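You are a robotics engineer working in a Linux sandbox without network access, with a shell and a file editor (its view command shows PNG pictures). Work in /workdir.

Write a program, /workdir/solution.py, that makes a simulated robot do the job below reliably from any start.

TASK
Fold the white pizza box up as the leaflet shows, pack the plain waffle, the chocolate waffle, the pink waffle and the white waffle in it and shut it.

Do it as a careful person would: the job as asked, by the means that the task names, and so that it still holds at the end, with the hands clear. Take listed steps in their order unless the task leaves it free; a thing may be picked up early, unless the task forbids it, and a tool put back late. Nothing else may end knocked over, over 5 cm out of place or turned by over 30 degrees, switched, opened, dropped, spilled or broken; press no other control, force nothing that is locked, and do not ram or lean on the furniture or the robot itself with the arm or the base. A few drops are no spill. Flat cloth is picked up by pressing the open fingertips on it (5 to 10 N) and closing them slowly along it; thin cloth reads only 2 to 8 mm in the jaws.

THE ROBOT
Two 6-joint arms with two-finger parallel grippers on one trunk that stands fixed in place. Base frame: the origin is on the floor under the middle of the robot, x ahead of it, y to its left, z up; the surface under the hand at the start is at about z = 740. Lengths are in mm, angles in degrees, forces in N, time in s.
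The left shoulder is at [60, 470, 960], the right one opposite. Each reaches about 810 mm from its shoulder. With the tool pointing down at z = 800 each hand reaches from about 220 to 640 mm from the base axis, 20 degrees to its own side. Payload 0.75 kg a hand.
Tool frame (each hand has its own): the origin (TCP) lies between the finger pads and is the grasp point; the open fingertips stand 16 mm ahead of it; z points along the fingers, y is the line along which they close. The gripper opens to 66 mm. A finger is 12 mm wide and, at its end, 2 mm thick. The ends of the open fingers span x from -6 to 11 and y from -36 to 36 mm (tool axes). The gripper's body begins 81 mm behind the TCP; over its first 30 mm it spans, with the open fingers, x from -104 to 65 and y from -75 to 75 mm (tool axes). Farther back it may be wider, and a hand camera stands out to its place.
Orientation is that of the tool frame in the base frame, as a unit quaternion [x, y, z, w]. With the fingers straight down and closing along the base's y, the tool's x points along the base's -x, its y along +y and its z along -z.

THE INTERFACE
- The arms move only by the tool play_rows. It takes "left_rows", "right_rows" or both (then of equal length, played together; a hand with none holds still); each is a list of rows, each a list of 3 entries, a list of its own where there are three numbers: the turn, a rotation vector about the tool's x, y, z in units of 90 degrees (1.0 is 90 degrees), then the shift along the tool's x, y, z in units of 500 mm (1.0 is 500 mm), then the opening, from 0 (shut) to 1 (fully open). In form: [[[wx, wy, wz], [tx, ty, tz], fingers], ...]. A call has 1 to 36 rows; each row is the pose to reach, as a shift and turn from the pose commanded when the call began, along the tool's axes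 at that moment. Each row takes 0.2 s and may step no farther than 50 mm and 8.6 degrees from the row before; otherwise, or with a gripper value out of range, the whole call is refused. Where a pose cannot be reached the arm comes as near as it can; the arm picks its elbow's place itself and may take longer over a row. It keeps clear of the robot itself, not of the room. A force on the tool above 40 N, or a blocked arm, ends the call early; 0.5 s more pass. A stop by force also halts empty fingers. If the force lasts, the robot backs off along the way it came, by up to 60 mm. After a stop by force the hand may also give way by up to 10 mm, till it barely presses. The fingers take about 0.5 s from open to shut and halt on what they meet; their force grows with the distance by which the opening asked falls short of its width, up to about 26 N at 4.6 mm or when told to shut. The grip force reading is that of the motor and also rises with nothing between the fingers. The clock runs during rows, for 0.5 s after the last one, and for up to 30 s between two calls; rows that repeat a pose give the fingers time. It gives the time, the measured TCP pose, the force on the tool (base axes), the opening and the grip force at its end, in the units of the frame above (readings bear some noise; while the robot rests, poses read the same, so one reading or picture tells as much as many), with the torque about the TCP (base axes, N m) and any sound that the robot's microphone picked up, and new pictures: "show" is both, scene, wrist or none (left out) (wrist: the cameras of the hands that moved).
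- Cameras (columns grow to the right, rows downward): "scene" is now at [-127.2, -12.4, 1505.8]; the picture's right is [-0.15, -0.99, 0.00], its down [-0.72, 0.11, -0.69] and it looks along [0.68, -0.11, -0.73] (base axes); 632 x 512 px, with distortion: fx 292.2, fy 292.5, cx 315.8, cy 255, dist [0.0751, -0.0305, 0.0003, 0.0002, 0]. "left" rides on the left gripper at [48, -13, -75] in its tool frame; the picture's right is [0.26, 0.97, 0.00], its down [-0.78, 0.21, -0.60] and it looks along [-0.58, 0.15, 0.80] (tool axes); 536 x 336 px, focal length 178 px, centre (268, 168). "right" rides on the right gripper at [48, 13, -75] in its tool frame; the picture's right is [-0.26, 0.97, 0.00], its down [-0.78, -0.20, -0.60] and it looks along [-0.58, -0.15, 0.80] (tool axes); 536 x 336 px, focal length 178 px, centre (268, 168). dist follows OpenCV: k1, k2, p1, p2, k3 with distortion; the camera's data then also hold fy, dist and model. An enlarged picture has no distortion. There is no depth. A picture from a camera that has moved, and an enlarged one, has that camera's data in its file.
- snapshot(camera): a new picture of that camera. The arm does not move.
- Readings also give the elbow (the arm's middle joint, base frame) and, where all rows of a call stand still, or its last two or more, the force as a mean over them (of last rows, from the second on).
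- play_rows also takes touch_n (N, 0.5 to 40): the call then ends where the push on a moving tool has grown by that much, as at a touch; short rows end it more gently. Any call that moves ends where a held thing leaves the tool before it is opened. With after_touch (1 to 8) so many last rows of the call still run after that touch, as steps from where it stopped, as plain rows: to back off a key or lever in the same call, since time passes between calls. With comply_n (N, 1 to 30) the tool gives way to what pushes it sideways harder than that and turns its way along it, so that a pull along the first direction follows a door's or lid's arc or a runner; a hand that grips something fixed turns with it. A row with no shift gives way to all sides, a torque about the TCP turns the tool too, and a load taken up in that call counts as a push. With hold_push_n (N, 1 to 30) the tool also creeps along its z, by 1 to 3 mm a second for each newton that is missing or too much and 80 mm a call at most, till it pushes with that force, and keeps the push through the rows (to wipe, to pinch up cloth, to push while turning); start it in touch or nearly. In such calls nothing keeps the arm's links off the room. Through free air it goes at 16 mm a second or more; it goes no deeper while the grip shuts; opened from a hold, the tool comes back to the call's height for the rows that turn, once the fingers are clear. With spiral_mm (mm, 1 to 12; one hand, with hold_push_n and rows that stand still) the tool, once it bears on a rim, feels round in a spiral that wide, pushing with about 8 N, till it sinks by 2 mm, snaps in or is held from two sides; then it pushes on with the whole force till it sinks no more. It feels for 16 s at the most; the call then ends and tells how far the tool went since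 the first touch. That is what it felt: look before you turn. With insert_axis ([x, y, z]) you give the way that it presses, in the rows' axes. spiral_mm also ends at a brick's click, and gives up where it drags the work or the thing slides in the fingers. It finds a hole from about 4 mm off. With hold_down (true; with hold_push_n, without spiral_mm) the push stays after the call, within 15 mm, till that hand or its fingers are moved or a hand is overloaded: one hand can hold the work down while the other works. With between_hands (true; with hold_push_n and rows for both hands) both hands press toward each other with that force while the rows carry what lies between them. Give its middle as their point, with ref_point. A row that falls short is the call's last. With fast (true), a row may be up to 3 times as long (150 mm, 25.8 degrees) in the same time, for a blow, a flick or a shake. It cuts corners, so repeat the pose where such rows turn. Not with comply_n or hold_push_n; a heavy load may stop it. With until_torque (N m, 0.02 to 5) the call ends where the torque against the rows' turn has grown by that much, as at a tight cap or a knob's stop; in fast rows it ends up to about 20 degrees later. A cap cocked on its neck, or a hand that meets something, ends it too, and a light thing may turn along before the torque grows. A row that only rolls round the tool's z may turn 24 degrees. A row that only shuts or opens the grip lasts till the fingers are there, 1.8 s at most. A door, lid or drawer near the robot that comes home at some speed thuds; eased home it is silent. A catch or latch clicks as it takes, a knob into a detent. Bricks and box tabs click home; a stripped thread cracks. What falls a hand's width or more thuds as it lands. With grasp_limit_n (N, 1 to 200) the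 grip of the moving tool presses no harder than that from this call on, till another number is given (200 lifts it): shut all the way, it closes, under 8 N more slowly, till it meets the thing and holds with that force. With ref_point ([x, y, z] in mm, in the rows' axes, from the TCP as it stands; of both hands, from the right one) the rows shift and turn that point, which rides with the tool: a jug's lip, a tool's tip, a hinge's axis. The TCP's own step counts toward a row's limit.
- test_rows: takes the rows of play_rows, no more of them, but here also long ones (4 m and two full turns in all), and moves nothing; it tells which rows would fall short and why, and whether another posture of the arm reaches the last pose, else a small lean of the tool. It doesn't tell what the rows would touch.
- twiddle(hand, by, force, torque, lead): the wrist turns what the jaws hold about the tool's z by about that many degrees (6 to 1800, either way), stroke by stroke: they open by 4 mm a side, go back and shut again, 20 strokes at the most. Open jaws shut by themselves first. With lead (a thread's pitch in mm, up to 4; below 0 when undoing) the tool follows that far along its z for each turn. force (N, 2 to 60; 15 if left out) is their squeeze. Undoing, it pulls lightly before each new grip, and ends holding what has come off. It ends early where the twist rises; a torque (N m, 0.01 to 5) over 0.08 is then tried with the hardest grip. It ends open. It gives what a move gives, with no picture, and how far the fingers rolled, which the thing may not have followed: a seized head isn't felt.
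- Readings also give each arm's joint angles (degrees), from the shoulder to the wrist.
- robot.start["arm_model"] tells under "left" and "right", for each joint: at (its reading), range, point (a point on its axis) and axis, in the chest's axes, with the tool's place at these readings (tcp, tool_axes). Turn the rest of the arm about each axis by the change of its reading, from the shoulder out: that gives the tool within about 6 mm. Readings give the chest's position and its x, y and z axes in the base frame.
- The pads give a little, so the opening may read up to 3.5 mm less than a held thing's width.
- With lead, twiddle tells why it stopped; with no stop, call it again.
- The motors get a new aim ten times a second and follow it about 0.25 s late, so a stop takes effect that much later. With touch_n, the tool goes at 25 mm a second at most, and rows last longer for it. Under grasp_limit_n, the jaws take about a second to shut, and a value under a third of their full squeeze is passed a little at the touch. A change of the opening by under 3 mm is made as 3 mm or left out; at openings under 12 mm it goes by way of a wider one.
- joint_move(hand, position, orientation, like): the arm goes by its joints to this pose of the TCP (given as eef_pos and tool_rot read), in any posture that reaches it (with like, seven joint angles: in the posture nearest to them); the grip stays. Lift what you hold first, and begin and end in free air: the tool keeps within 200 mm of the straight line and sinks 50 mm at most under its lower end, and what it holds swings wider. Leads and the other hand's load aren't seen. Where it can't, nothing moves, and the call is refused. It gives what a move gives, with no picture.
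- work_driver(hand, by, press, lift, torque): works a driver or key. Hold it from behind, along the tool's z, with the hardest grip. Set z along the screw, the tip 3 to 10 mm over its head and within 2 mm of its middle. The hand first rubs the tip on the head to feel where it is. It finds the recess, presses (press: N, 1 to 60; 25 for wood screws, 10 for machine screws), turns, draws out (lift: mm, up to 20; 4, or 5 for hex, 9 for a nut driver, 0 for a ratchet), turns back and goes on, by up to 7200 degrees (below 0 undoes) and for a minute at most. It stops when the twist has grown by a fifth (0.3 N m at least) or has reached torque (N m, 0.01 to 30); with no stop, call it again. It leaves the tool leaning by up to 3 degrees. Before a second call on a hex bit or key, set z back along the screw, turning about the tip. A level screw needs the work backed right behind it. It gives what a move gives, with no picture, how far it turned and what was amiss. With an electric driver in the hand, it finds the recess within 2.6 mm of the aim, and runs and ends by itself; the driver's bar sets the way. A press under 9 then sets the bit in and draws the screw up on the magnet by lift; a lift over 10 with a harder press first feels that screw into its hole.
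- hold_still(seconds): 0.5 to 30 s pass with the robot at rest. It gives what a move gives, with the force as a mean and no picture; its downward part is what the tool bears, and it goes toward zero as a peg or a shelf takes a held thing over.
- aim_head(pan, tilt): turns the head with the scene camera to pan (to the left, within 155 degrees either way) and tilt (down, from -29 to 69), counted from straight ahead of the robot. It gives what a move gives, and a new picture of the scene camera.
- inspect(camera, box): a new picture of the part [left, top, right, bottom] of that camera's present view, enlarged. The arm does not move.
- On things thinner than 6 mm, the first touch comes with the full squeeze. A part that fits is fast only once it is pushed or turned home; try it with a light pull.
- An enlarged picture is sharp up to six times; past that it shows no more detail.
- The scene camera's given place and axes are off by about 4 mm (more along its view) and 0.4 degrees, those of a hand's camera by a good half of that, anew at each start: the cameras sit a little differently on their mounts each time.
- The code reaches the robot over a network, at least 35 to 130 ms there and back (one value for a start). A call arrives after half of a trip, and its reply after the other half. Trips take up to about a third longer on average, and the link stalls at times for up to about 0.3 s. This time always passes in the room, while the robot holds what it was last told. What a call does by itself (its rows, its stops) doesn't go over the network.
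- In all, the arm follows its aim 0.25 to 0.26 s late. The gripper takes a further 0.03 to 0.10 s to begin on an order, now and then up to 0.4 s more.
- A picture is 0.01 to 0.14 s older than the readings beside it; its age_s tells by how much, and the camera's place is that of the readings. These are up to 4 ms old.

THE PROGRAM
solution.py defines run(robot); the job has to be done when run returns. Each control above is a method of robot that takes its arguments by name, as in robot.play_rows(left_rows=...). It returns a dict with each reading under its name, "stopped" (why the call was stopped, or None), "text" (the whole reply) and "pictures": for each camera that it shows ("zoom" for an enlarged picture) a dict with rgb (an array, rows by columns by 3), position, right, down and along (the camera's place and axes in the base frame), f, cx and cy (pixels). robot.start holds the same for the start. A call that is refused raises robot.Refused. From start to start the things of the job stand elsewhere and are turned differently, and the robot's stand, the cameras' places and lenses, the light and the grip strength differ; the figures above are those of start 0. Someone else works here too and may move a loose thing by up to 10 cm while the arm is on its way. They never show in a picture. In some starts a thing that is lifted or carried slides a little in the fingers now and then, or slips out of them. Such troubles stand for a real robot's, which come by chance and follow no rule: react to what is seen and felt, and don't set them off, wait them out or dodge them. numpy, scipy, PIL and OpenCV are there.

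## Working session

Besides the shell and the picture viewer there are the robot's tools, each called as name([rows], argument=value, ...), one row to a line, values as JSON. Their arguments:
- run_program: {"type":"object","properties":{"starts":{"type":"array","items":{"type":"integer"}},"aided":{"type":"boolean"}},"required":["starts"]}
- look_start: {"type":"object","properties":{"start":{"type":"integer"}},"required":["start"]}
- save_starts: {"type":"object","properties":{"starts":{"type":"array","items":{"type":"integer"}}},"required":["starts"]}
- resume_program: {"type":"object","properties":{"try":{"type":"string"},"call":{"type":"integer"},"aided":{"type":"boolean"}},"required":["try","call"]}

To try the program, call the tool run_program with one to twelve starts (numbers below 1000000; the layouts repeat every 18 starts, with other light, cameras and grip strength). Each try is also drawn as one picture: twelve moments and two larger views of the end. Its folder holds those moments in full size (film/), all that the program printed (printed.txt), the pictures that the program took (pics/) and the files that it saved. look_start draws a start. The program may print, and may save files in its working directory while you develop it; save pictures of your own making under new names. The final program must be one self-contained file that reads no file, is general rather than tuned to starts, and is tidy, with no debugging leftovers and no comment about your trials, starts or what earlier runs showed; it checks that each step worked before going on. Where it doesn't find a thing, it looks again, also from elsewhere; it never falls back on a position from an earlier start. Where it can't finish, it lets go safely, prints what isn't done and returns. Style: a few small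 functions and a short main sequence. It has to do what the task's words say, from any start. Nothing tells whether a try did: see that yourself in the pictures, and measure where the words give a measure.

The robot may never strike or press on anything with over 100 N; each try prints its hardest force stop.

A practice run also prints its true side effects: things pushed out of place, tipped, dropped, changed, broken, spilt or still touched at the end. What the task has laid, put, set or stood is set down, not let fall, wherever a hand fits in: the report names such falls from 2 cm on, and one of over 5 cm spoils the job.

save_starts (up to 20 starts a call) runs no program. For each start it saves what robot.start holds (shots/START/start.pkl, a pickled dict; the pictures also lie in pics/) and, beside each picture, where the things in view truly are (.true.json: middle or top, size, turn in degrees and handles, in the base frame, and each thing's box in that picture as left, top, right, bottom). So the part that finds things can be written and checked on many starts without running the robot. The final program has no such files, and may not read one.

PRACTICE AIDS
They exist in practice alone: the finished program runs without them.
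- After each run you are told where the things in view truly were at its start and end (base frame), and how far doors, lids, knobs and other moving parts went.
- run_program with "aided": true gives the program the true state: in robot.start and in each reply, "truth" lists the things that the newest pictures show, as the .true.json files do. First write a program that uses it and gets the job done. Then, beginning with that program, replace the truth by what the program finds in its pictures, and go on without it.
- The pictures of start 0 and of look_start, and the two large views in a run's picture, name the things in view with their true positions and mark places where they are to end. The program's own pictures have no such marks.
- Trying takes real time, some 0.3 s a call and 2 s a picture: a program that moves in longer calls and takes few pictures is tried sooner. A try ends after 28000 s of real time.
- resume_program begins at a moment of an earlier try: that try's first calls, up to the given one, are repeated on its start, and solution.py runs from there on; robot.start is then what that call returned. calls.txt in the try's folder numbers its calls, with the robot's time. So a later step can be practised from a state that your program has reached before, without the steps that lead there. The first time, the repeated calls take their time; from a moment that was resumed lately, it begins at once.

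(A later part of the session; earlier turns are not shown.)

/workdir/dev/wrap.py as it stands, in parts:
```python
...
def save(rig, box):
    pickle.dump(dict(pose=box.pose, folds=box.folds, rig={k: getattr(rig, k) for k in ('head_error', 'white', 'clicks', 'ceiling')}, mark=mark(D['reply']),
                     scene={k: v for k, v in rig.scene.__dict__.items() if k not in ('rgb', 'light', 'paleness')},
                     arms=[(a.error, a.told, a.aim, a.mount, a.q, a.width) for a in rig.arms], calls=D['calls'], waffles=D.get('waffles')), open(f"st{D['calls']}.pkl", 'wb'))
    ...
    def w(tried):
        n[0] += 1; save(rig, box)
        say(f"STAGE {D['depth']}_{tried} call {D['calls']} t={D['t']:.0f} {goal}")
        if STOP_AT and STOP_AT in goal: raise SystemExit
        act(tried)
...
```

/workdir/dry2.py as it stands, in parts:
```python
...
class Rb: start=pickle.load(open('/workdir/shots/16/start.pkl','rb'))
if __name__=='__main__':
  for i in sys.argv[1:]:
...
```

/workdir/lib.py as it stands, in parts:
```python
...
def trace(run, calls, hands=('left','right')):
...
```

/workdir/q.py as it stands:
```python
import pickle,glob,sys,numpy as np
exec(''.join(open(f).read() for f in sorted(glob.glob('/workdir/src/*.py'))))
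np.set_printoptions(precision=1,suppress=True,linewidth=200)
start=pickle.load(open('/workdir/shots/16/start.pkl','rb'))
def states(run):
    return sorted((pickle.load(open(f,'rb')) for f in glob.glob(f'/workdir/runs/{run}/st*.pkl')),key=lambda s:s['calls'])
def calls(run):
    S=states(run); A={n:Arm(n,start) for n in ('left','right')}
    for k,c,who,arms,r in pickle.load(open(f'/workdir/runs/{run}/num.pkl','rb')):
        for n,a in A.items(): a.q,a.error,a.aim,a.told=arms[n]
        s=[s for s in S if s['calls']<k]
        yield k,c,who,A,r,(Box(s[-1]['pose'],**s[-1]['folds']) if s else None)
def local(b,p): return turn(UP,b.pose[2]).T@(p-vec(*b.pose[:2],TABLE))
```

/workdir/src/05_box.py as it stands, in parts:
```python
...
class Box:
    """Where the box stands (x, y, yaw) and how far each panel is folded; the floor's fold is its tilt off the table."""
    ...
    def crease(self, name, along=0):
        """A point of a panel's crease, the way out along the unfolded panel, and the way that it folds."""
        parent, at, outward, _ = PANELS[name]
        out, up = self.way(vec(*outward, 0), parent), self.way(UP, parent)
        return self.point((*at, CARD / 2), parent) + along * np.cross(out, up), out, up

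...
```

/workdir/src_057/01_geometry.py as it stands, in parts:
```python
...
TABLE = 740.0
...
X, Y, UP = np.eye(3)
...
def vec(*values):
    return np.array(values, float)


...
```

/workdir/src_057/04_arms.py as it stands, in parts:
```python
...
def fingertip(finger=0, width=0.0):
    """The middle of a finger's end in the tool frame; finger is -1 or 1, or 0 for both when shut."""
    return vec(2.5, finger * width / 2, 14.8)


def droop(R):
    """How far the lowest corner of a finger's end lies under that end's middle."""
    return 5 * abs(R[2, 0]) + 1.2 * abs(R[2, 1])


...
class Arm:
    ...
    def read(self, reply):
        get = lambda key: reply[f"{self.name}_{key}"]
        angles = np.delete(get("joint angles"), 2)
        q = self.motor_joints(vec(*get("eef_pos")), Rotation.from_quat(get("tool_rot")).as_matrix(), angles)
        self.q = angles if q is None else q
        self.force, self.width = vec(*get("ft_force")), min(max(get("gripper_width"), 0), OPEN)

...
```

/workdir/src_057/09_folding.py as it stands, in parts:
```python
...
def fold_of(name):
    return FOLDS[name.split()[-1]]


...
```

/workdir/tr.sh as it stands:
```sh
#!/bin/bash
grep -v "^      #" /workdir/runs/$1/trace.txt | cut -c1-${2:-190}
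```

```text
truly, at the start (base frame, mm): white pizza box middle [434.0, 112.0, 741.0], turned 168.0 degrees; plain waffle middle [590.0, -260.0, 760.0], turned 96.0 degrees; white pizza box inside top [433.0, 110.0, 743.0], turned 168.0 degrees; chocolate waffle middle [506.0, -265.0, 760.0], turned 89.0 degrees; pink waffle middle [423.0, -270.0, 760.0], turned 95.0 degrees; white waffle middle [339.0, -275.0, 760.0], turned 91.0 degrees; white pizza box right side middle [305.0, 139.0, 741.0], turned to 0.0 degrees (shut 90.0, open 0.0); white pizza box right back ear middle [283.0, 38.0, 741.0], turned to 0.0 degrees (shut 90.0, open 0.0); white pizza box back wall middle [412.0, 10.0, 741.0], turned to -0.0 degrees (shut 90.0, open 0.0); white pizza box right front ear middle [327.0, 242.0, 741.0], turned to -0.0 degrees (shut 90.0, open 0.0); white pizza box right lid wing middle [272.0, -65.0, 741.0], turned to 0.0 degrees (shut 90.0, open 0.0); white pizza box front wall middle [455.0, 214.0, 741.0], turned to -0.0 degrees (shut 90.0, open 0.0); white pizza box lid middle [391.0, -87.0, 741.0], turned to 0.0 degrees (shut 90.0, open 0.0); power valve middle [400.0, -403.0, 792.0], turned -90.0 degrees; small valve middle [310.0, -395.0, 778.0], turned -90.0 degrees; white pizza box wall top middle [461.0, 242.0, 741.0], turned to -0.0 degrees (shut 90.0, open 0.0)
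truly, at the end (base frame, mm): white pizza box middle [385.0, 109.0, 742.0], turned 179.0 degrees; plain waffle middle [590.0, -261.0, 760.0], turned 97.0 degrees; white pizza box inside top [385.0, 107.0, 743.0], turned 179.0 degrees; chocolate waffle middle [506.0, -267.0, 760.0], turned 90.0 degrees; pink waffle middle [422.0, -273.0, 760.0], turned 96.0 degrees; white waffle middle [339.0, -279.0, 760.0], turned 92.0 degrees; small valve middle [310.0, -395.0, 778.0], turned -90.0 degrees; small valve middle [310.0, -445.0, 778.0], turned -90.0 degrees; power valve middle [400.0, -403.0, 792.0], turned -90.0 degrees; small valve middle [310.0, -495.0, 778.0], turned -90.0 degrees; ball castor middle [332.0, 418.0, 753.0], turned -90.0 degrees; small valve middle [400.0, -468.0, 778.0], turned -90.0 degrees; wheel unit middle [332.0, 486.0, 769.0], turned -90.0 degrees; small valve block middle [310.0, -445.0, 748.0], turned -90.0 degrees; power valve middle [465.0, -403.0, 792.0], turned -90.0 degrees; rectifier valve middle [465.0, -468.0, 792.0], turned -90.0 degrees
truly, parts that move: white pizza box right side turns from 90 (shut) to 0 (open) degrees: 0 at the start, 0 to 152.4 on the way, 90.1 at the end; white pizza box right back ear turns from 90 (shut) to 0 (open) degrees: 0 at the start, -50.9 to 160.5 on the way, 88.1 at the end; white pizza box back wall turns from 90 (shut) to 0 (open) degrees: -0 at the start, -0.5 to 0.3 on the way, -0 at the end; white pizza box right front ear turns from 90 (shut) to 0 (open) degrees: -0 at the start, -50.9 to 158.4 on the way, 89.6 at the end; white pizza box right lid wing turns from 90 (shut) to 0 (open) degrees: 0 at the start, 0 to 55.4 on the way, 28.9 at the end; white pizza box front wall turns from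 90 (shut) to 0 (open) degrees: -0 at the start, -0.3 to 90.5 on the way, 89.4 at the end; white pizza box lid turns from 90 (shut) to 0 (open) degrees: 0 at the start, -0.1 to 0.1 on the way, 0 at the end; white pizza box wall top turns from 90 (shut) to 0 (open) degrees: -0 at the start, -0 to 98.4 on the way, 90.6 at the end
Stopped: could not get the flap off the table. Not done: folding the lid, packing the waffles, shutting the box.
END t=1032 calls=541 retries=['get right side off x2', 'get right wing off x2', 'get left wing off x2', 'get flap off table x10']

start 4: the program ran to its end; ended at 1255 s after 647 calls; force stops 0; side effects: none; picture: runs/057_start4/film.png
truly, at the start (base frame, mm): white pizza box middle [395.0, 137.0, 741.0], turned 174.0 degrees; plain waffle middle [327.0, -293.0, 760.0], turned -86.0 degrees; white pizza box inside top [394.0, 135.0, 743.0], turned 174.0 degrees; chocolate waffle middle [411.0, -292.0, 760.0], turned -93.0 degrees; pink waffle middle [495.0, -290.0, 760.0], turned -87.0 degrees; white waffle middle [579.0, -289.0, 760.0], turned -91.0 degrees; white pizza box back wall middle [384.0, 33.0, 741.0], turned to -0.0 degrees (shut 90.0, open 0.0); white pizza box right back ear middle [254.0, 46.0, 741.0], turned to 0.0 degrees (shut 90.0, open 0.0); white pizza box right side middle [264.0, 150.0, 741.0], turned to 0.0 degrees (shut 90.0, open 0.0); power valve middle [400.0, -403.0, 792.0], turned -90.0 degrees; white pizza box lid flap middle [366.0, -160.0, 741.0], turned to 0.0 degrees (shut 90.0, open 0.0); small valve middle [310.0, -395.0, 778.0], turned -90.0 degrees; waffle board middle [453.0, -291.0, 745.0], turned -89.0 degrees; white pizza box lid middle [375.0, -65.0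, 741.0], turned to 0.0 degrees (shut 90.0, open 0.0); power valve middle [465.0, -403.0, 792.0], turned -90.0 degrees; white pizza box right lid wing middle [254.0, -57.0, 741.0], turned to 0.0 degrees (shut 90.0, open 0.0)
truly, at the end (base frame, mm): white pizza box middle [357.0, -63.0, 741.0], turned -1.0 degrees; plain waffle middle [402.0, -23.0, 753.0], turned -1.0 degrees; white pizza box inside top [357.0, -61.0, 743.0], turned -1.0 degrees; chocolate waffle middle [317.0, -23.0, 753.0], turned 179.0 degrees; pink waffle middle [406.0, -86.0, 753.0], turned 179.0 degrees; white waffle middle [311.0, -87.0, 753.0], turned 179.0 degrees; small valve middle [310.0, -395.0, 778.0], turned -90.0 degrees; small valve middle [310.0, -445.0, 778.0], turned -90.0 degrees; power valve middle [400.0, -403.0, 792.0], turned -90.0 degrees; small valve middle [310.0, -495.0, 778.0], turned -90.0 degrees; ball castor middle [332.0, 418.0, 753.0], turned -90.0 degrees; wheel unit middle [332.0, 486.0, 769.0], turned -90.0 degrees; small valve block middle [310.0, -445.0, 748.0], turned -90.0 degrees; small valve middle [400.0, -468.0, 778.0], turned -90.0 degrees; power valve middle [465.0, -403.0, 792.0], turned -90.0 degrees; rectifier valve middle [465.0, -468.0, 792.0], turned -90.0 degrees
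truly, parts that move: white pizza box back wall turns from 90 (shut) to 0 (open) degrees: -0 at the start, -0.5 to 90.5 on the way, 87.5 at the end; white pizza box right back ear turns from 90 (shut) to 0 (open) degrees: 0 at the start, -35.3 to 159.5 on the way, 89.4 at the end; white pizza box right side turns from 90 (shut) to 0 (open) degrees: 0 at the start, 0 to 148.4 on the way, 89.8 at the end; white pizza box lid flap turns from 90 (shut) to 0 (open) degrees: 0 at the start, 0 to 124 on the way, 87.2 at the end; white pizza box lid turns from 90 (shut) to 0 (open) degrees: 0 at the start, -0.9 to 92.4 on the way, 92.4 at the end; white pizza box right lid wing turns from 90 (shut) to 0 (open) degrees: 0 at the start, 0 to 172 on the way, 99.5 at the end; white pizza box right front ear turns from 90 (shut) to 0 (open) degrees: -0 at the start, -35.4 to 156.8 on the way, 89.6 at the end; white pizza box inner wall turns from 90 (shut) to 0 (open) degrees: -0 at the start, -1 to 109.4 on the way, 90.8 at the end
END t=1238 calls=647 retries=['fold right front ear x2', 'pack all waffles x4']

start 6: the program ran to its end; ended at 1117 s after 592 calls; force stops 1, the hardest at 40 N; side effects: none; picture: runs/057_start6/film.png
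truly, at the start (base frame, mm): white pizza box middle [438.0, 133.0, 741.0], turned 164.0 degrees; plain waffle middle [657.0, -323.0, 760.0], turned 82.0 degrees; white pizza box inside top [438.0, 131.0, 743.0], turned 164.0 degrees; chocolate waffle middle [574.0, -307.0, 760.0], turned 75.0 degrees; pink waffle middle [492.0, -290.0, 760.0], turned 81.0 degrees; white waffle middle [410.0, -274.0, 760.0], turned 77.0 degrees; white pizza box back wall middle [409.0, 32.0, 741.0], turned to -0.0 degrees (shut 90.0, open 0.0); white pizza box right back ear middle [283.0, 69.0, 741.0], turned to 0.0 degrees (shut 90.0, open 0.0); white pizza box lid middle [382.0, -63.0, 741.0], turned to -0.0 degrees (shut 90.0, open 0.0); white pizza box right lid wing middle [265.0, -32.0, 741.0], turned to 0.0 degrees (shut 90.0, open 0.0); white pizza box right side middle [312.0, 169.0, 741.0], turned to -0.0 degrees (shut 90.0, open 0.0); power valve middle [450.0, -453.0, 792.0], turned -90.0 degrees; white pizza box left back ear middle [536.0, -3.0, 741.0], turned to 0.0 degrees (shut 90.0, open 0.0); power valve middle [515.0, -453.0, 792.0], turned -90.0 degrees; white pizza box lid flap middle [356.0, -154.0, 741.0], turned to 0.0 degrees (shut 90.0, open 0.0); small valve middle [360.0, -445.0, 778.0], turned -90.0 degrees
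truly, at the end (base frame, mm): white pizza box middle [433.0, 119.0, 742.0], turned -179.0 degrees; plain waffle middle [657.0, -323.0, 760.0], turned 82.0 degrees; white pizza box inside top [433.0, 117.0, 743.0], turned -179.0 degrees; chocolate waffle middle [574.0, -307.0, 760.0], turned 75.0 degrees; pink waffle middle [492.0, -290.0, 760.0], turned 81.0 degrees; white waffle middle [410.0, -274.0, 760.0], turned 77.0 degrees; small valve middle [360.0, -445.0, 778.0], turned -90.0 degrees; small valve middle [360.0, -495.0, 778.0], turned -90.0 degrees; wheel unit middle [382.0, 435.0, 769.0], turned -89.0 degrees; power valve middle [450.0, -453.0, 792.0], turned -90.0 degrees; ball castor middle [382.0, 368.0, 753.0], turned -90.0 degrees; wheel unit middle [382.0, 506.0, 769.0], turned -90.0 degrees; small valve middle [360.0, -545.0, 778.0], turned -90.0 degrees; small valve block middle [360.0, -495.0, 748.0], turned -90.0 degrees; small valve middle [450.0, -518.0, 778.0], turned -90.0 degrees; power valve middle [515.0, -453.0, 792.0], turned -90.0 degrees
truly, parts that move: white pizza box back wall turns from 90 (shut) to 0 (open) degrees: -0 at the start, -0.7 to 1.4 on the way, -0 at the end; white pizza box right back ear turns from 90 (shut) to 0 (open) degrees: 0 at the start, -31.7 to 153.2 on the way, 84.8 at the end; white pizza box lid turns from 90 (shut) to 0 (open) degrees: -0 at the start, -0 to 0.1 on the way, 0 at the end; white pizza box right lid wing turns from 90 (shut) to 0 (open) degrees: 0 at the start, 0 to 1.5 on the way, 0.2 at the end; white pizza box right side turns from 90 (shut) to 0 (open) degrees: -0 at the start, -0 to 147.6 on the way, 89.8 at the end; white pizza box left back ear turns from 90 (shut) to 0 (open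) degrees: 0 at the start, -30.2 to 154.1 on the way, 83.9 at the end; white pizza box lid flap turns from 90 (shut) to 0 (open) degrees: 0 at the start, 0 to 1.4 on the way, 1.4 at the end; white pizza box right front ear turns from 90 (shut) to 0 (open) degrees: -0 at the start, -31.8 to 156.1 on the way, 89.6 at the end
Stopped: could not get the right wing off the table. Not done: folding the lid, packing the waffles, shutting the box.
END t=1117 calls=592 retries=['get left side off x3', 'fold left side x2', 'get liner off table x2', 'lock front wall x2', 'get right wing off x10']

start 9: the program ran to its end; ended at 1049 s after 541 calls; force stops 0; side effects: none; picture: runs/057_start9/film.png
truly, at the start (base frame, mm): white pizza box middle [465.0, 90.0, 741.0], turned -179.0 degrees; plain waffle middle [400.0, -301.0, 760.0], turned -83.0 degrees; white pizza box inside top [465.0, 88.0, 743.0], turned -179.0 degrees; chocolate waffle middle [484.0, -296.0, 760.0], turned -90.0 degrees; pink waffle middle [568.0, -290.0, 760.0], turned -84.0 degrees; white waffle middle [651.0, -284.0, 760.0], turned -88.0 degrees; white pizza box right side middle [333.0, 88.0, 741.0], turned to 0.0 degrees (shut 90.0, open 0.0); white pizza box right back ear middle [334.0, -15.0, 741.0], turned to 0.0 degrees (shut 90.0, open 0.0); white pizza box right front ear middle [332.0, 193.0, 741.0], turned to -0.0 degrees (shut 90.0, open 0.0); power valve middle [400.0, -403.0, 792.0], turned -90.0 degrees; power valve middle [465.0, -403.0, 792.0], turned -90.0 degrees; white pizza box back wall middle [466.0, -14.0, 741.0], turned to -0.0 degrees (shut 90.0, open 0.0); power valve middle [530.0, -403.0, 792.0], turned -90.0 degrees; rectifier valve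 middle [465.0, -468.0, 792.0], turned -90.0 degrees; white pizza box right lid wing middle [346.0, -118.0, 741.0], turned to 0.0 degrees (shut 90.0, open 0.0); white pizza box front wall middle [463.0, 194.0, 741.0], turned to -0.0 degrees (shut 90.0, open 0.0)
truly, at the end (base frame, mm): white pizza box middle [422.0, 110.0, 742.0], turned -180.0 degrees; plain waffle middle [400.0, -301.0, 760.0], turned -83.0 degrees; white pizza box inside top [422.0, 108.0, 743.0], turned -180.0 degrees; chocolate waffle middle [484.0, -296.0, 760.0], turned -90.0 degrees; pink waffle middle [568.0, -290.0, 760.0], turned -84.0 degrees; white waffle middle [651.0, -284.0, 760.0], turned -88.0 degrees; small valve middle [310.0, -395.0, 778.0], turned -90.0 degrees; small valve middle [310.0, -445.0, 778.0], turned -90.0 degrees; power valve middle [400.0, -403.0, 792.0], turned -90.0 degrees; small valve middle [310.0, -495.0, 778.0], turned -90.0 degrees; ball castor middle [332.0, 418.0, 753.0], turned -90.0 degrees; small valve block middle [310.0, -445.0, 748.0], turned -90.0 degrees; wheel unit middle [332.0, 486.0, 769.0], turned -90.0 degrees; small valve middle [400.0, -468.0, 778.0], turned -90.0 degrees; power valve middle [465.0, -403.0, 792.0], turned -90.0 degrees; rectifier valve middle [465.0, -468.0, 792.0], turned -90.0 degrees
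truly, parts that move: white pizza box right side turns from 90 (shut) to 0 (open) degrees: 0 at the start, 0 to 151.7 on the way, 90 at the end; white pizza box right back ear turns from 90 (shut) to 0 (open) degrees: 0 at the start, -48.4 to 161.7 on the way, 88.8 at the end; white pizza box right front ear turns from 90 (shut) to 0 (open) degrees: -0 at the start, -48.4 to 159.1 on the way, 89.6 at the end; white pizza box back wall turns from 90 (shut) to 0 (open) degrees: -0 at the start, -0.3 to 0.3 on the way, -0 at the end; white pizza box right lid wing turns from 90 (shut) to 0 (open) degrees: 0 at the start, 0 to 1.4 on the way, 1.4 at the end; white pizza box front wall turns from 90 (shut) to 0 (open) degrees: -0 at the start, -0.2 to 90.5 on the way, 89.5 at the end; white pizza box lid turns from 90 (shut) to 0 (open) degrees: 0 at the start, -0.2 to 0.1 on the way, 0 at the end; white pizza box lid flap turns from 90 (shut) to 0 (open) degrees: 0 at the start, 0 to 0.1 on the way, 0.1 at the end
Stopped: could not get the right wing off the table. Not done: folding the lid, packing the waffles, shutting the box.
END t=1049 calls=541 retries=['get right side off x2', 'get left side off x4', 'get liner off table x2', 'get right wing off x10']

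start 12: the program ran to its end; ended at 111 s after 85 calls; force stops 0; side effects: none; picture: runs/057_start12/film.png
truly, at the start (base frame, mm): white pizza box middle [431.0, 150.0, 741.0], turned 150.0 degrees; plain waffle middle [631.0, -280.0, 760.0], turned 90.0 degrees; white pizza box inside top [430.0, 148.0, 743.0], turned 150.0 degrees; chocolate waffle middle [547.0, -275.0, 760.0], turned 83.0 degrees; pink waffle middle [463.0, -270.0, 760.0], turned 89.0 degrees; white waffle middle [379.0, -265.0, 760.0], turned 85.0 degrees; power valve middle [465.0, -403.0, 792.0], turned -90.0 degrees; power valve middle [400.0, -403.0, 792.0], turned -90.0 degrees; power valve middle [530.0, -403.0, 792.0], turned -90.0 degrees; rectifier valve middle [465.0, -468.0, 792.0], turned -90.0 degrees; power valve middle [530.0, -468.0, 792.0], turned -90.0 degrees; small valve middle [400.0, -468.0, 778.0], turned -90.0 degrees; waffle board middle [505.0, -273.0, 745.0], turned 87.0 degrees; small valve middle [310.0, -395.0, 778.0], turned -90.0 degrees; valve block middle [465.0, -435.0, 748.0], turned -90.0 degrees; small valve middle [310.0, -445.0, 778.0], turned -90.0 degrees
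truly, at the end (base frame, mm): white pizza box middle [431.0, 150.0, 741.0], turned 150.0 degrees; plain waffle middle [631.0, -280.0, 760.0], turned 90.0 degrees; white pizza box inside top [430.0, 148.0, 743.0], turned 150.0 degrees; chocolate waffle middle [547.0, -275.0, 760.0], turned 83.0 degrees; pink waffle middle [463.0, -270.0, 760.0], turned 89.0 degrees; white waffle middle [379.0, -265.0, 760.0], turned 85.0 degrees; ball castor middle [332.0, 418.0, 753.0], turned -90.0 degrees; wheel unit middle [332.0, 486.0, 769.0], turned -90.0 degrees; wheel unit middle [332.0, 556.0, 769.0], turned -90.0 degrees; white pizza box right front ear middle [368.0, 306.0, 741.0], turned to -0.0 degrees (shut 90.0, open 0.0); side brush middle [446.0, 439.0, 747.0], turned -90.0 degrees; side brush middle [446.0, 531.0, 747.0], turned -90.0 degrees; white pizza box right side middle [316.0, 215.0, 741.0], turned to 0.0 degrees (shut 90.0, open 0.0); mop plate middle [525.0, 496.0, 748.0], turned -90.0 degrees; white pizza box inner wall middle [510.0, 290.0, 741.0], turned to -0.0 degrees (shut 90.0, open 0.0); white pizza box wall top middle [496.0, 265.0, 741.0], turned to -0.0 degrees (shut 90.0, open 0.0)
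truly, parts that move: white pizza box lid turns from 90 (shut) to 0 (open) degrees: -0 at the start, -0 to -0 on the way, -0 at the end; white pizza box back wall turns from 90 (shut) to 0 (open) degrees: -0 at the start, -0 to -0 on the way, -0 at the end; white pizza box right lid wing turns from 90 (shut) to 0 (open) degrees: 0 at the start, 0 to 0 on the way, 0 at the end; white pizza box lid flap turns from 90 (shut) to 0 (open) degrees: 0 at the start, 0 to 0 on the way, 0 at the end; white pizza box right back ear turns from 90 (shut) to 0 (open) degrees: 0 at the start, 0 to 0 on the way, 0 at the end; white pizza box left lid wing turns from 90 (shut) to 0 (open) degrees: 0 at the start, 0 to 0 on the way, 0 at the end; white pizza box left back ear turns from 90 (shut) to 0 (open) degrees: 0 at the start, 0 to 0 on the way, 0 at the end; white pizza box right side turns from 90 (shut) to 0 (open) degrees: 0 at the start, 0 to 0 on the way, 0 at the end
Stopped: the right arm cannot be measured. Not done: folding the tray, folding the lid, packing the waffles, shutting the box.
END t=111 calls=85 retries=None

start 15: the program ran to its end; ended at 1056 s after 537 calls; force stops 0; side effects: none; picture: runs/057_start15/film.png
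truly, at the start (base frame, mm): white pizza box middle [444.0, 21.0, 741.0], turned -24.0 degrees; plain waffle middle [582.0, -276.0, 760.0], turned 94.0 degrees; white pizza box inside top [445.0, 23.0, 743.0], turned -24.0 degrees; chocolate waffle middle [498.0, -277.0, 760.0], turned 87.0 degrees; pink waffle middle [414.0, -278.0, 760.0], turned 93.0 degrees; white waffle middle [330.0, -280.0, 760.0], turned 89.0 degrees; power valve middle [400.0, -403.0, 792.0], turned -90.0 degrees; power valve middle [465.0, -403.0, 792.0], turned -90.0 degrees; rectifier valve middle [465.0, -468.0, 792.0], turned -90.0 degrees; small valve middle [310.0, -395.0, 778.0], turned -90.0 degrees; small valve middle [400.0, -468.0, 778.0], turned -90.0 degrees; small valve middle [310.0, -445.0, 778.0], turned -90.0 degrees; power valve middle [530.0, -403.0, 792.0], turned -90.0 degrees; power valve middle [530.0, -468.0, 792.0], turned -90.0 degrees; valve block middle [465.0, -435.0, 748.0], turned -90.0 degrees; small valve middle [310.0, -495.0, 778.0], turned -90.0 degrees
truly, at the end (base frame, mm): white pizza box middle [420.0, -41.0, 742.0], turned 1.0 degrees; plain waffle middle [582.0, -276.0, 760.0], turned 94.0 degrees; white pizza box inside top [420.0, -40.0, 743.0], turned 1.0 degrees; chocolate waffle middle [498.0, -277.0, 760.0], turned 87.0 degrees; pink waffle middle [415.0, -270.0, 760.0], turned 93.0 degrees; white waffle middle [330.0, -280.0, 760.0], turned 89.0 degrees; small valve middle [310.0, -395.0, 778.0], turned -90.0 degrees; small valve middle [310.0, -445.0, 778.0], turned -90.0 degrees; power valve middle [400.0, -403.0, 792.0], turned -90.0 degrees; small valve middle [310.0, -495.0, 778.0], turned -90.0 degrees; small valve block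 middle [310.0, -445.0, 748.0], turned -90.0 degrees; ball castor middle [332.0, 418.0, 753.0], turned -90.0 degrees; wheel unit middle [332.0, 486.0, 769.0], turned -90.0 degrees; small valve middle [400.0, -468.0, 778.0], turned -90.0 degrees; power valve middle [465.0, -403.0, 792.0], turned -90.0 degrees; rectifier valve middle [465.0, -468.0, 792.0], turned -90.0 degrees
truly, parts that move: white pizza box front wall turns from 90 (shut) to 0 (open) degrees: -0 at the start, -0.1 to 90.5 on the way, 89.5 at the end; white pizza box left side turns from 90 (shut) to 0 (open) degrees: 0 at the start, 0 to 150.3 on the way, 90 at the end; white pizza box wall top turns from 90 (shut) to 0 (open) degrees: -0 at the start, -0 to 97.7 on the way, 93.9 at the end; white pizza box left front ear turns from 90 (shut) to 0 (open) degrees: -0 at the start, -43.2 to 159.7 on the way, 89.6 at the end; white pizza box inner wall turns from 90 (shut) to 0 (open) degrees: -0 at the start, -0 to 109.1 on the way, 85.3 at the end; white pizza box back wall turns from 90 (shut) to 0 (open) degrees: -0 at the start, -0.8 to 1 on the way, -0 at the end; white pizza box left back ear turns from 90 (shut) to 0 (open) degrees: 0 at the start, -43.2 to 159.6 on the way, 88 at the end; white pizza box right side turns from 90 (shut) to 0 (open) degrees: 0 at the start, 0 to 147.8 on the way, 89.7 at the end
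Stopped: could not get the left wing off the table. Not done: folding the lid, packing the waffles, shutting the box.
END t=1056 calls=537 retries=['get left side off x2', 'get right side off x2', 'move box x2', 'get liner off table x2', 'get left wing off x10']
```

```bash
cd /workdir && rm -rf src_057 && cp -r src src_057
./tr.sh 057_start12 170 | tail -12; echo; ./tr.sh 057_start13 170 | tail -32 | grep -v cost
```

```text
  LOOK #5 0.97 [429.9 143.6 150.6]  | off [-1.1 -6.4  0.6] 
  LOOK #25 0.97 [429.9 143.6 150.7]  | off [-1.1 -6.4  0.7] 
  LOOK #45 0.97 [429.9 143.6 150.7]  | off [-1.1 -6.4  0.7] 
  LOOK #65 0.97 [429.9 143.6 150.7]  | off [-1.1 -6.4  0.7] 
  LOOK #85 0.97 [429.9 143.6 150.7]  | off [-1.1 -6.4  0.7] 
  TROUBLE Trouble the right arm cannot be measured @ set_up>set_up
END t=111 calls=85 retries=None

STAGE 1_0 call 46 t=55 get the right side off the table
  LOOK #57 0.95 [459.9 116.9 141. ] rs=16 | off [-5.1 -4.1 -0. ] 
STAGE 1_0 call 57 t=89 fold the right side
  LOOK #81 0.85 [466.3 111.1 138.7] rs=67 rfe=-19 | off [-4.7 -3.9  0.7] 
STAGE 1_1 call 81 t=141 fold the right side
STAGE 2_0 call 81 t=141 move the box
  LOOK #92 0.81 [437.1 115.  179.8] rs=56 rfe=-19 rbe=-20 | off [-4.9 -5.   0.8] rfe=5
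  LOOK #115 0.77 [437.4 114.8 179.7] rs=4 rfe=-16 rbe=-2 | off [-4.6 -4.2  0.7] rfe=24
STAGE 1_2 call 115 t=212 fold the right side
STAGE 2_0 call 115 t=212 get the right side off the table
  TROUBLE Trouble the finger has missed the edge @ act>pinch_up
  LOOK #130 0.79 [433.  114.  179.8] rs=11 rfe=-14 rbe=-2 | off [-4.  -5.   0.8] rfe=26
STAGE 2_1 call 130 t=239 get the right side off the table
  TROUBLE Trouble the finger has missed the edge @ act>pinch_up
  LOOK #143 0.78 [426.3 114.6 179.9] rs=20 rfe=-35 rbe=-2 | off [-4.7 -4.4  0.9] rfe=5
STAGE 2_2 call 143 t=263 get the right side off the table
  TROUBLE Trouble the finger has missed the edge @ act>pinch_up
  LOOK #158 0.80 [423.6 114.8 180.1] rs=23 rfe=-35 | off [-4.4 -4.2  0.1] rfe=5
  LOOK #182 0.81 [422.6 112.2 179.9] rs=56 rfe=-32 rbe=-34 | off [-4.4 -4.8  0.9] rfe=8
STAGE 1_3 call 182 t=343 fold the right side
  LOOK #205 0.80 [423.7 111.7 179.8] rs=56 rfe=-33 rbe=-34 | off [-4.3 -4.3  0.8] rfe=7
  TROUBLE Trouble could not fold the right side @ fold_tray>fold_in>achieve>achieve
END t=396 calls=205 retries=['get right side off x3', 'fold right side x4']
```

```bash
cd /workdir && python3 - <<'E'
from PIL import Image
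im=Image.open('runs/057_start0/film.png'); print(im.size); im.thumbnail((1500,1500)); im.save('/tmp/f.png')
E
cat pin_an.py | head -40
```

```text
(1280, 1000)
import sys, pickle, re, numpy as np
src = ''.join(open(f).read() for f in sorted(__import__('glob').glob('/workdir/src/*.py')))
exec(src)
np.set_printoptions(precision=1, suppress=True, linewidth=200)
start = pickle.load(open('/workdir/shots/16/start.pkl', 'rb'))
for run in sys.argv[1:]:
    NUM = pickle.load(open(f'/workdir/runs/{run}/num.pkl', 'rb')); N = {n[0]: n for n in NUM}
    lines = open(f'/workdir/runs/{run}/trace.txt').read().split('\n')
    arms = {k: Arm(k, start) for k in ('left', 'right')}
    pose = name = None; did = False
    for i, l in enumerate(lines):
        m = re.match(r'  LOOK #\d+ \S+ \[(.*?)\] (.*)\|', l)
        if m:
            if name and did: print('   ->', [x for x in m.group(2).split() if x.startswith(''.join(w[0] for w in name.split()) + '=') or x.startswith(name + '=')], (vec(*map(float, m.group(1).split())) - pose)); name = None
            pose = vec(*map(float, m.group(1).split())); did = False
        m = re.match(r'STAGE (\S+) call (\d+) .* get the (.*) off', l)
        if m:
            name = m.group(3); cl = next(x for x in lines[i:] if "cost pinch" in x); print(run, m.group(1), name, lines[i + 1] if "VARI" in lines[i + 1] else "", cl.split("round")[-1][-28:]); hand = re.search(r"'(left|right)'", cl).group(1)
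            finger = int(cl.split(',')[-1].strip(' ]'))
        m = re.match(r'      #(\d+) \d+s play_ (\S+)', l)
        if m and name and 'pinch_up' in m.group(2) and 'rise' not in m.group(2) and 'let_go' not in m.group(2):
            did = True
            _, _, who, A, r = N[int(m.group(1))]; q, e, aim, told = A[hand]; arm = arms[hand]; arm.error = e
            p, R = arm.pose(q); w = r[hand + '_gripper_width']; c, out, up = Box(pose).crease(name)
            tips = [p + R @ fingertip(s * finger, w) - droop(R) * UP for s in (-1, 1)]
            tilt = np.degrees(np.arcsin(finger * R[2, 1]))
            if who[0] == 'pinch_up' and (r[hand+'_ft_force'][2] > 8) or who[0] == 'press' and lines[i + 1].split()[3].startswith('pinch'): print(f"   {who[0][:6]:6} tilt {tilt:5.1f} w {w:4.1f} inner({(tips[0]-c)@out:5.1f},{tips[0][2]-TABLE:4.1f}) outer({(tips[1]-c)@out - fold_of(name).length:5.1f},{tips[1][2]-TABLE:4.1f}) Fz {r[hand+'_ft_force'][2]:3.0f} T {np.dot(r[hand+'_ft_torque'], np.cross(out, UP)):5.2f} g {r[hand+'_finger_force']:.0f}")
```

View /tmp/f.png

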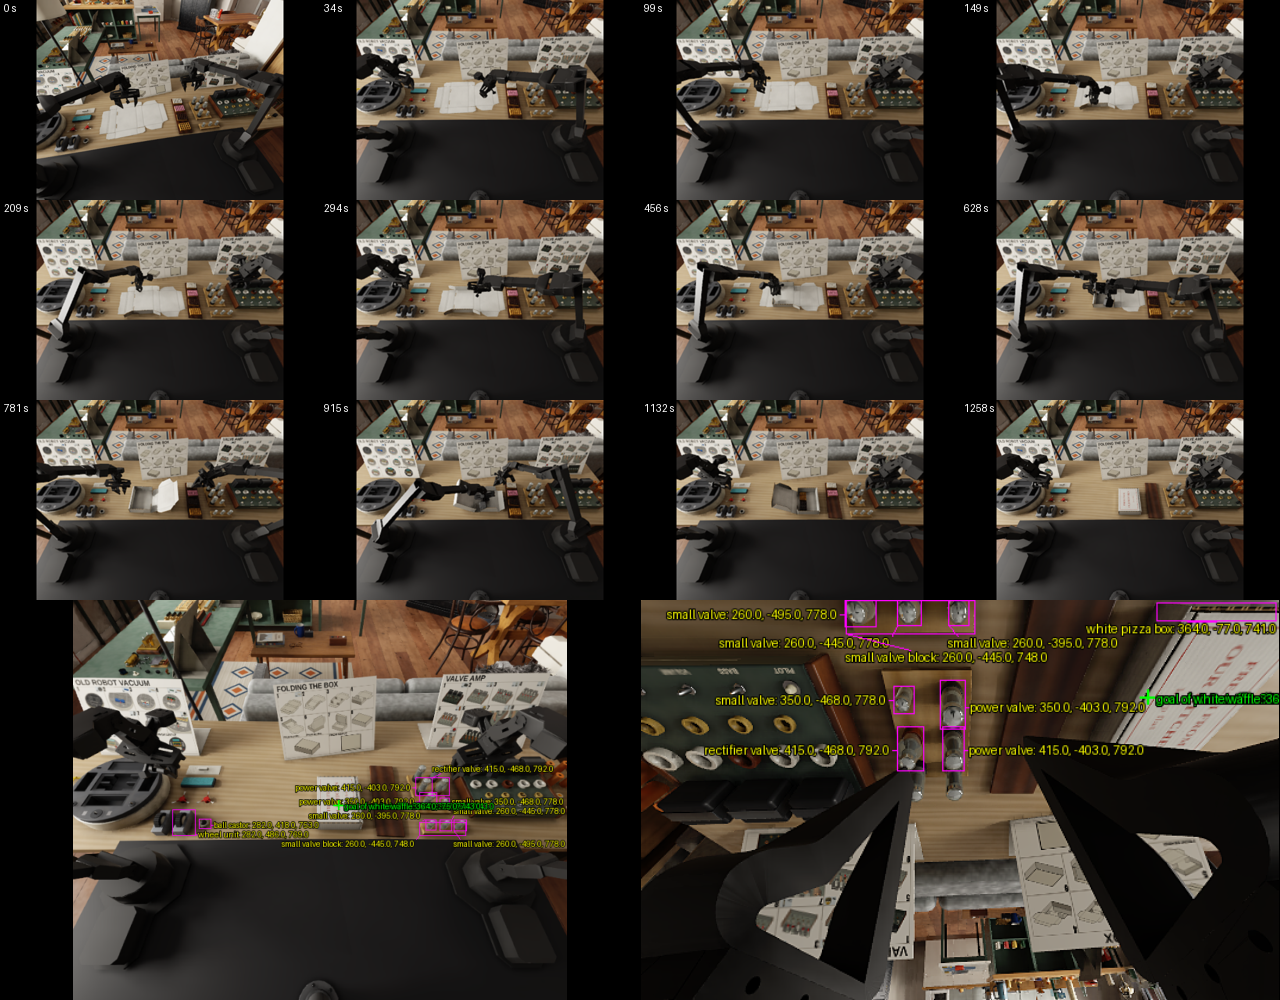

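```bash
cd /workdir && cat > pin_an.py <<'E'
# python3 pin_an.py [-a] run... : one line a pinch (without -a: only those from flat that failed)
import re,sys
from q import *
ALL='-a' in sys.argv; only=[a[2:] for a in sys.argv if a.startswith('--')]
def pinches(run):
    lines=open(f'runs/{run}/trace.txt').read().split('\n'); L={k:(who,{n:(a.pose(),a.q,a.width) for n,a in A.items()},r,b) for k,c,who,A,r,b in calls(run)}
    cur=None; name=None; folds={}; pose=None
    for l in lines:
        m=re.match(r'STAGE .* get the (.*) off',l)
        if m: name=m.group(1)
        m=re.match(r"    cost pinch_up \S+ (\d+) \['(\w+)', (.*)\]",l)
        if m: key=''.join(w[0] for w in name.split()) if ' ' in name else name; cur=dict(run=run,name=name,key=key,hand=m.group(2),stance=m.group(3).replace(' ',''),finger=int(m.group(3).split(',')[-1]),pose=pose,before=folds.get(key,0),steps=[],note='')
        m=re.match(r'      #(\d+) \d+s play_ (press<pinch_up|pinch_up<act)',l)
        if m and cur:
            who,A,r,b=L[int(m.group(1))]; (p,R),q,w=A[cur['hand']]; c,out,up=Box(cur['pose']).crease(cur['name'])
            tips=[p+R@fingertip(s*cur['finger'],w)-droop(R)*UP for s in (-1,1)]
            cur['steps'].append(dict(call=int(m.group(1)),who=who[0],tilt=np.degrees(np.arcsin(cur['finger']*R[2,1])),w=w,inner=(tips[0]-c)@out,iz=tips[0][2]-TABLE,outer=(tips[1]-c)@out-fold_of(cur['name']).length,oz=tips[1][2]-TABLE,
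                 F=r[cur['hand']+'_ft_force'][2],H=np.dot(r[cur['hand']+'_ft_force'],out),T=np.dot(r[cur['hand']+'_ft_torque'],np.cross(out,UP)),q=q))
        if cur and 'TROUBLE' in l: cur['note']=l.split('Trouble')[-1][:22]
        m=re.match(r'  LOOK #\d+ \S+ \[(.*?)\] (.*)\|',l)
        if m:
            pose=vec(*map(float,m.group(1).split())); folds={a:float(b) for a,b in (x.split('=') for x in m.group(2).split())}
            if cur: cur['after']=folds.get(cur['key'],0); cur['moved']=(vec(*(pose-cur['pose'])[:2],0)@Box(cur['pose']).crease(cur['name'])[1]); yield cur; cur=None
def line(c):
    s=c['steps']; n=sum(x['who']=='press' for x in s); f=lambda x:f"t{x['tilt']:.1f} w{x['w']:.1f} i({x['inner']:.1f},{x['iz']:.1f}) o({x['outer']:.1f},{x['oz']:.1f}) F{x['F']:.0f} T{x['T']:.2f}"
    if len(s)<n+2 or not n: return f"{c['run'][9:]} {c['key']} {c['note']}"
    return f"{c['run'][9:]} {c['key']} {c['hand'][0]}{c['stance']} {c['before']:.0f}>{c['after']:.0f} mv{c['moved']:.0f} | {f(s[n-1])} | w{s[n+1]['w']:.1f} i{s[n+1]['inner']:.1f} o{s[n+1]['outer']:.1f} T{s[n+1]['T']:.2f} | "+(f"t{s[n+2]['tilt']:.0f} w{s[n+2]['w']:.0f} i{s[n+2]['inner']:.0f}" if len(s)>n+2 else '')+c['note']
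if __name__=='__main__':
    for run in sys.argv[1:]:
        if run[0]=='-': continue
        for c in pinches(run):
            if (ALL or c['after']<5) and (not only or c['key'] in only): print(line(c))
E
for a in "057_start6 --rw" "057_start9 --rw" "057_start15 --lw" "057_start2 --flap"; do python3 pin_an.py $a | head -4; done; echo; python3 pin_an.py -a --rw --flap 057_start16 057_start0 057_start3 057_start4
```

```text
6 rw r0,0,1 0>0 mv3 | t-2.5 w66.0 i(-14.0,1.6) o(10.0,-1.3) F27 T-0.73 | w66.0 i-16.5 o7.4 T-0.74 | t45 w66 i-19
6 rw r0,0,1 0>0 mv3 | t-3.0 w66.0 i(-14.1,1.8) o(9.8,-1.6) F23 T-0.85 | w66.0 i-16.8 o7.2 T-0.52 | t45 w66 i-19
6 rw r0,0,1 0>0 mv6 | t-2.3 w66.0 i(-14.2,1.4) o(9.7,-1.3) F28 T-1.03 | w66.0 i-16.2 o7.7 T-0.82 | t45 w66 i-17
6 rw r0,0,1 0>0 mv-4 | t-2.5 w66.0 i(-13.5,1.4) o(10.4,-1.5) F29 T-0.88 | w66.0 i-16.1 o7.8 T-0.79 | t45 w66 i-21
9 rw r0,0,1 0>0 mv2 | t-2.6 w66.0 i(-14.8,3.8) o(9.1,0.8) F26 T-0.78 | w66.0 i-17.2 o6.7 T-0.82 | t45 w66 i-19
9 rw r0,0,1 0>0 mv3 | t-3.0 w66.0 i(-15.0,4.0) o(8.9,0.4) F28 T0.50 | w66.0 i-16.9 o7.0 T-0.75 | t45 w66 i-19
9 rw r0,0,1 0>0 mv5 | t-2.4 w66.0 i(-15.6,3.7) o(8.3,1.0) F27 T-0.78 | w66.0 i-17.7 o6.2 T-0.81 | t45 w66 i-18
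9 rw r0,0,1 0>0 mv-5 | t-2.5 w66.0 i(-14.4,3.6) o(9.6,0.7) F28 T-0.81 | w66.0 i-17.1 o6.8 T-0.66 | t45 w66 i-20
15 lw l0,0,-1 0>0 mv4 | t-2.5 w66.0 i(-15.0,2.5) o(8.9,-0.4) F26 T-0.81 | w66.0 i-17.3 o6.6 T-0.73 | t46 w66 i-16
15 lw l0,0,-1 0>0 mv6 | t-2.9 w66.0 i(-14.6,2.7) o(9.3,-0.7) F28 T-0.64 | w66.0 i-17.2 o6.7 T-0.75 | t45 w66 i-19
15 lw l0,0,-1 0>0 mv6 | t-2.2 w66.0 i(-13.5,2.5) o(10.5,0.0) F27 T-0.84 | w66.0 i-16.6 o7.3 T-0.68 | t46 w66 i-17
15 lw l0,0,-1 0>0 mv8 | t-2.7 w66.0 i(-15.1,2.4) o(8.8,-0.7) F22 T-0.92 | w66.0 i-17.2 o6.7 T-0.65 | t46 w66 i-16
2 flap r15,0,-1 4>3 mv4 | t-2.6 w66.0 i(-15.3,2.4) o(9.6,-0.6) F24 T-0.73 | w66.0 i-17.0 o8.0 T-0.78 | t46 w66 i-17
2 flap r0,0,-1 8>2 mv-1 | t-1.0 w66.0 i(-14.8,2.4) o(10.2,1.3) F25 T-0.66 | w66.0 i-17.1 o7.9 T-0.81 | t45 w66 i-19
2 flap r0,0,-1 2>3 mv5 | t-2.9 w66.0 i(-15.4,2.4) o(9.5,-0.9) F28 T0.50 | w66.0 i-17.0 o7.9 T-0.88 | t45 w66 i-17

16 rw r0,0,1 0>24 mv-8 | t-2.6 w66.0 i(-14.7,2.1) o(9.2,-1.0) F26 T-0.73 | w66.0 i-17.9 o6.0 T-0.84 | t45 w66 i-16
16 flap r15,0,-1 0>23 mv-8 | t-2.5 w66.0 i(-14.9,2.1) o(10.0,-0.7) F22 T-0.74 | w66.0 i-17.6 o7.4 T-0.81 | t46 w66 i-15
0 rw r0,0,1 0>23 mv-11 | t-2.7 w66.0 i(-15.3,2.4) o(8.6,-0.7) F27 T-0.97 | w66.0 i-17.4 o6.6 T-0.73 | t45 w66 i-13
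0 flap r15,0,-1 0>21 mv-7 | t-2.5 w66.0 i(-15.3,2.1) o(9.6,-0.8) F24 T-0.78 | w66.0 i-17.5 o7.4 T-0.90 | t46 w66 i-15
3 rw r0,-5,1 0>25 mv-3 | t-2.6 w66.0 i(-14.5,3.1) o(9.5,0.1) F24 T-0.86 | w66.0 i-17.6 o6.4 T-0.80 | t45 w66 i-17
3 flap r0,5,1 0>22 mv-1 | t-2.6 w66.0 i(-15.5,3.1) o(9.4,0.1) F24 T0.03 | w66.0 i-17.2 o7.7 T-0.92 | t45 w66 i-15
4 rw r0,0,1 0>25 mv-1 | t-2.5 w66.0 i(-14.1,2.3) o(9.8,-0.6) F26 T-0.99 | w66.0 i-17.8 o6.2 T-0.73 | t45 w66 i-17
4 flap r15,0,-1 0>23 mv-2 | t-2.6 w66.0 i(-15.9,1.7) o(9.1,-1.3) F25 T-0.90 | w66.0 i-18.1 o6.9 T-0.90 | t45 w66 i-17
```

```bash
cd /workdir && sed -i "s/        for n,a in A.items(): a.q,a.error,a.aim,a.told=arms\[n\]/        for n,a in A.items(): a.q,a.error,a.aim,a.told=arms[n]; a.width=r.get(n+'_gripper_width',a.width)/" q.py
for a in "057_start6 --rw" "057_start9 --rw" "057_start15 --lw" "057_start2 --flap"; do python3 pin_an.py $a | head -3; done; echo; python3 pin_an.py -a --rw --flap 057_start16 057_start0 057_start3 | cut -c1-150
```

```text
6 rw r0,0,1 0>0 mv3 | t-2.5 w59.2 i(-10.6,1.5) o(6.6,-1.1) F27 T-0.73 | w52.4 i-9.7 o0.6 T-0.74 | t45 w12 i0
6 rw r0,0,1 0>0 mv3 | t-3.0 w59.8 i(-11.0,1.6) o(6.7,-1.4) F23 T-0.85 | w52.4 i-10.0 o0.4 T-0.52 | t45 w0 i4
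6 rw r0,0,1 0>0 mv6 | t-2.3 w59.2 i(-10.8,1.3) o(6.3,-1.1) F28 T-1.03 | w52.4 i-9.4 o0.9 T-0.82 | t45 w0 i6
9 rw r0,0,1 0>0 mv2 | t-2.6 w59.3 i(-11.5,3.7) o(5.8,0.9) F26 T-0.78 | w53.2 i-10.8 o0.3 T-0.82 | t45 w5 i2
9 rw r0,0,1 0>0 mv3 | t-3.0 w59.1 i(-11.5,3.8) o(5.5,0.6) F28 T0.50 | w53.4 i-10.6 o0.7 T-0.75 | t45 w5 i3
9 rw r0,0,1 0>0 mv5 | t-2.4 w59.5 i(-12.4,3.6) o(5.1,1.1) F27 T-0.78 | w53.5 i-11.5 o-0.1 T-0.81 | t45 w2 i4
15 lw l0,0,-1 0>0 mv4 | t-2.5 w59.6 i(-11.8,2.3) o(5.7,-0.3) F26 T-0.81 | w52.9 i-10.8 o0.0 T-0.73 | t46 w11 i3
15 lw l0,0,-1 0>0 mv6 | t-2.9 w59.5 i(-11.4,2.5) o(6.1,-0.5) F28 T-0.64 | w53.1 i-10.7 o0.3 T-0.75 | t45 w20 i-2
15 lw l0,0,-1 0>0 mv6 | t-2.2 w59.1 i(-10.1,2.4) o(7.0,0.1) F27 T-0.84 | w51.2 i-9.3 o-0.1 T-0.68 | t46 w3 i5
2 flap r15,0,-1 4>3 mv4 | t-2.6 w58.4 i(-11.5,2.3) o(5.8,-0.4) F24 T-0.73 | w52.4 i-10.2 o1.2 T-0.78 | t46 w20 i-1
2 flap r0,0,-1 8>2 mv-1 | t-1.0 w58.8 i(-11.2,2.4) o(6.6,1.4) F25 T-0.66 | w52.1 i-10.2 o0.9 T-0.81 | t45 w16 i-1
2 flap r0,0,-1 2>3 mv5 | t-2.9 w58.0 i(-11.4,2.2) o(5.5,-0.7) F28 T0.50 | w51.9 i-10.0 o0.9 T-0.88 | t45 w20 i-1

16 rw r0,0,1 0>24 mv-8 | t-2.6 w59.8 i(-11.6,1.9) o(6.2,-0.8) F26 T-0.73 | w52.4 i-11.1 o-0.8 T-0.84 | t45 w44 i-8
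16 flap r15,0,-1 0>23 mv-8 | t-2.5 w59.8 i(-11.8,2.0) o(6.9,-0.6) F22 T-0.74 | w52.4 i-10.8 o0.6 T-0.81 | t46 w42 i-7
0 rw r0,0,1 0>23 mv-11 | t-2.7 w59.8 i(-12.2,2.3) o(5.5,-0.5) F27 T-0.97 | w53.8 i-11.3 o0.5 T-0.73 | t45 w39 i-4
0 flap r15,0,-1 0>21 mv-7 | t-2.5 w58.0 i(-11.3,1.9) o(5.6,-0.7) F24 T-0.78 | w52.4 i-10.7 o0.7 T-0.90 | t46 w43 i-7
3 rw r0,-5,1 0>25 mv-3 | t-2.6 w58.8 i(-10.9,2.9) o(5.9,0.3) F24 T-0.86 | w52.3 i-10.7 o-0.5 T-0.80 | t45 w45 i-10
3 flap r0,5,1 0>22 mv-1 | t-2.6 w58.8 i(-11.9,3.0) o(5.8,0.2) F24 T0.03 | w53.3 i-10.9 o1.3 T-0.92 | t45 w44 i-7
```

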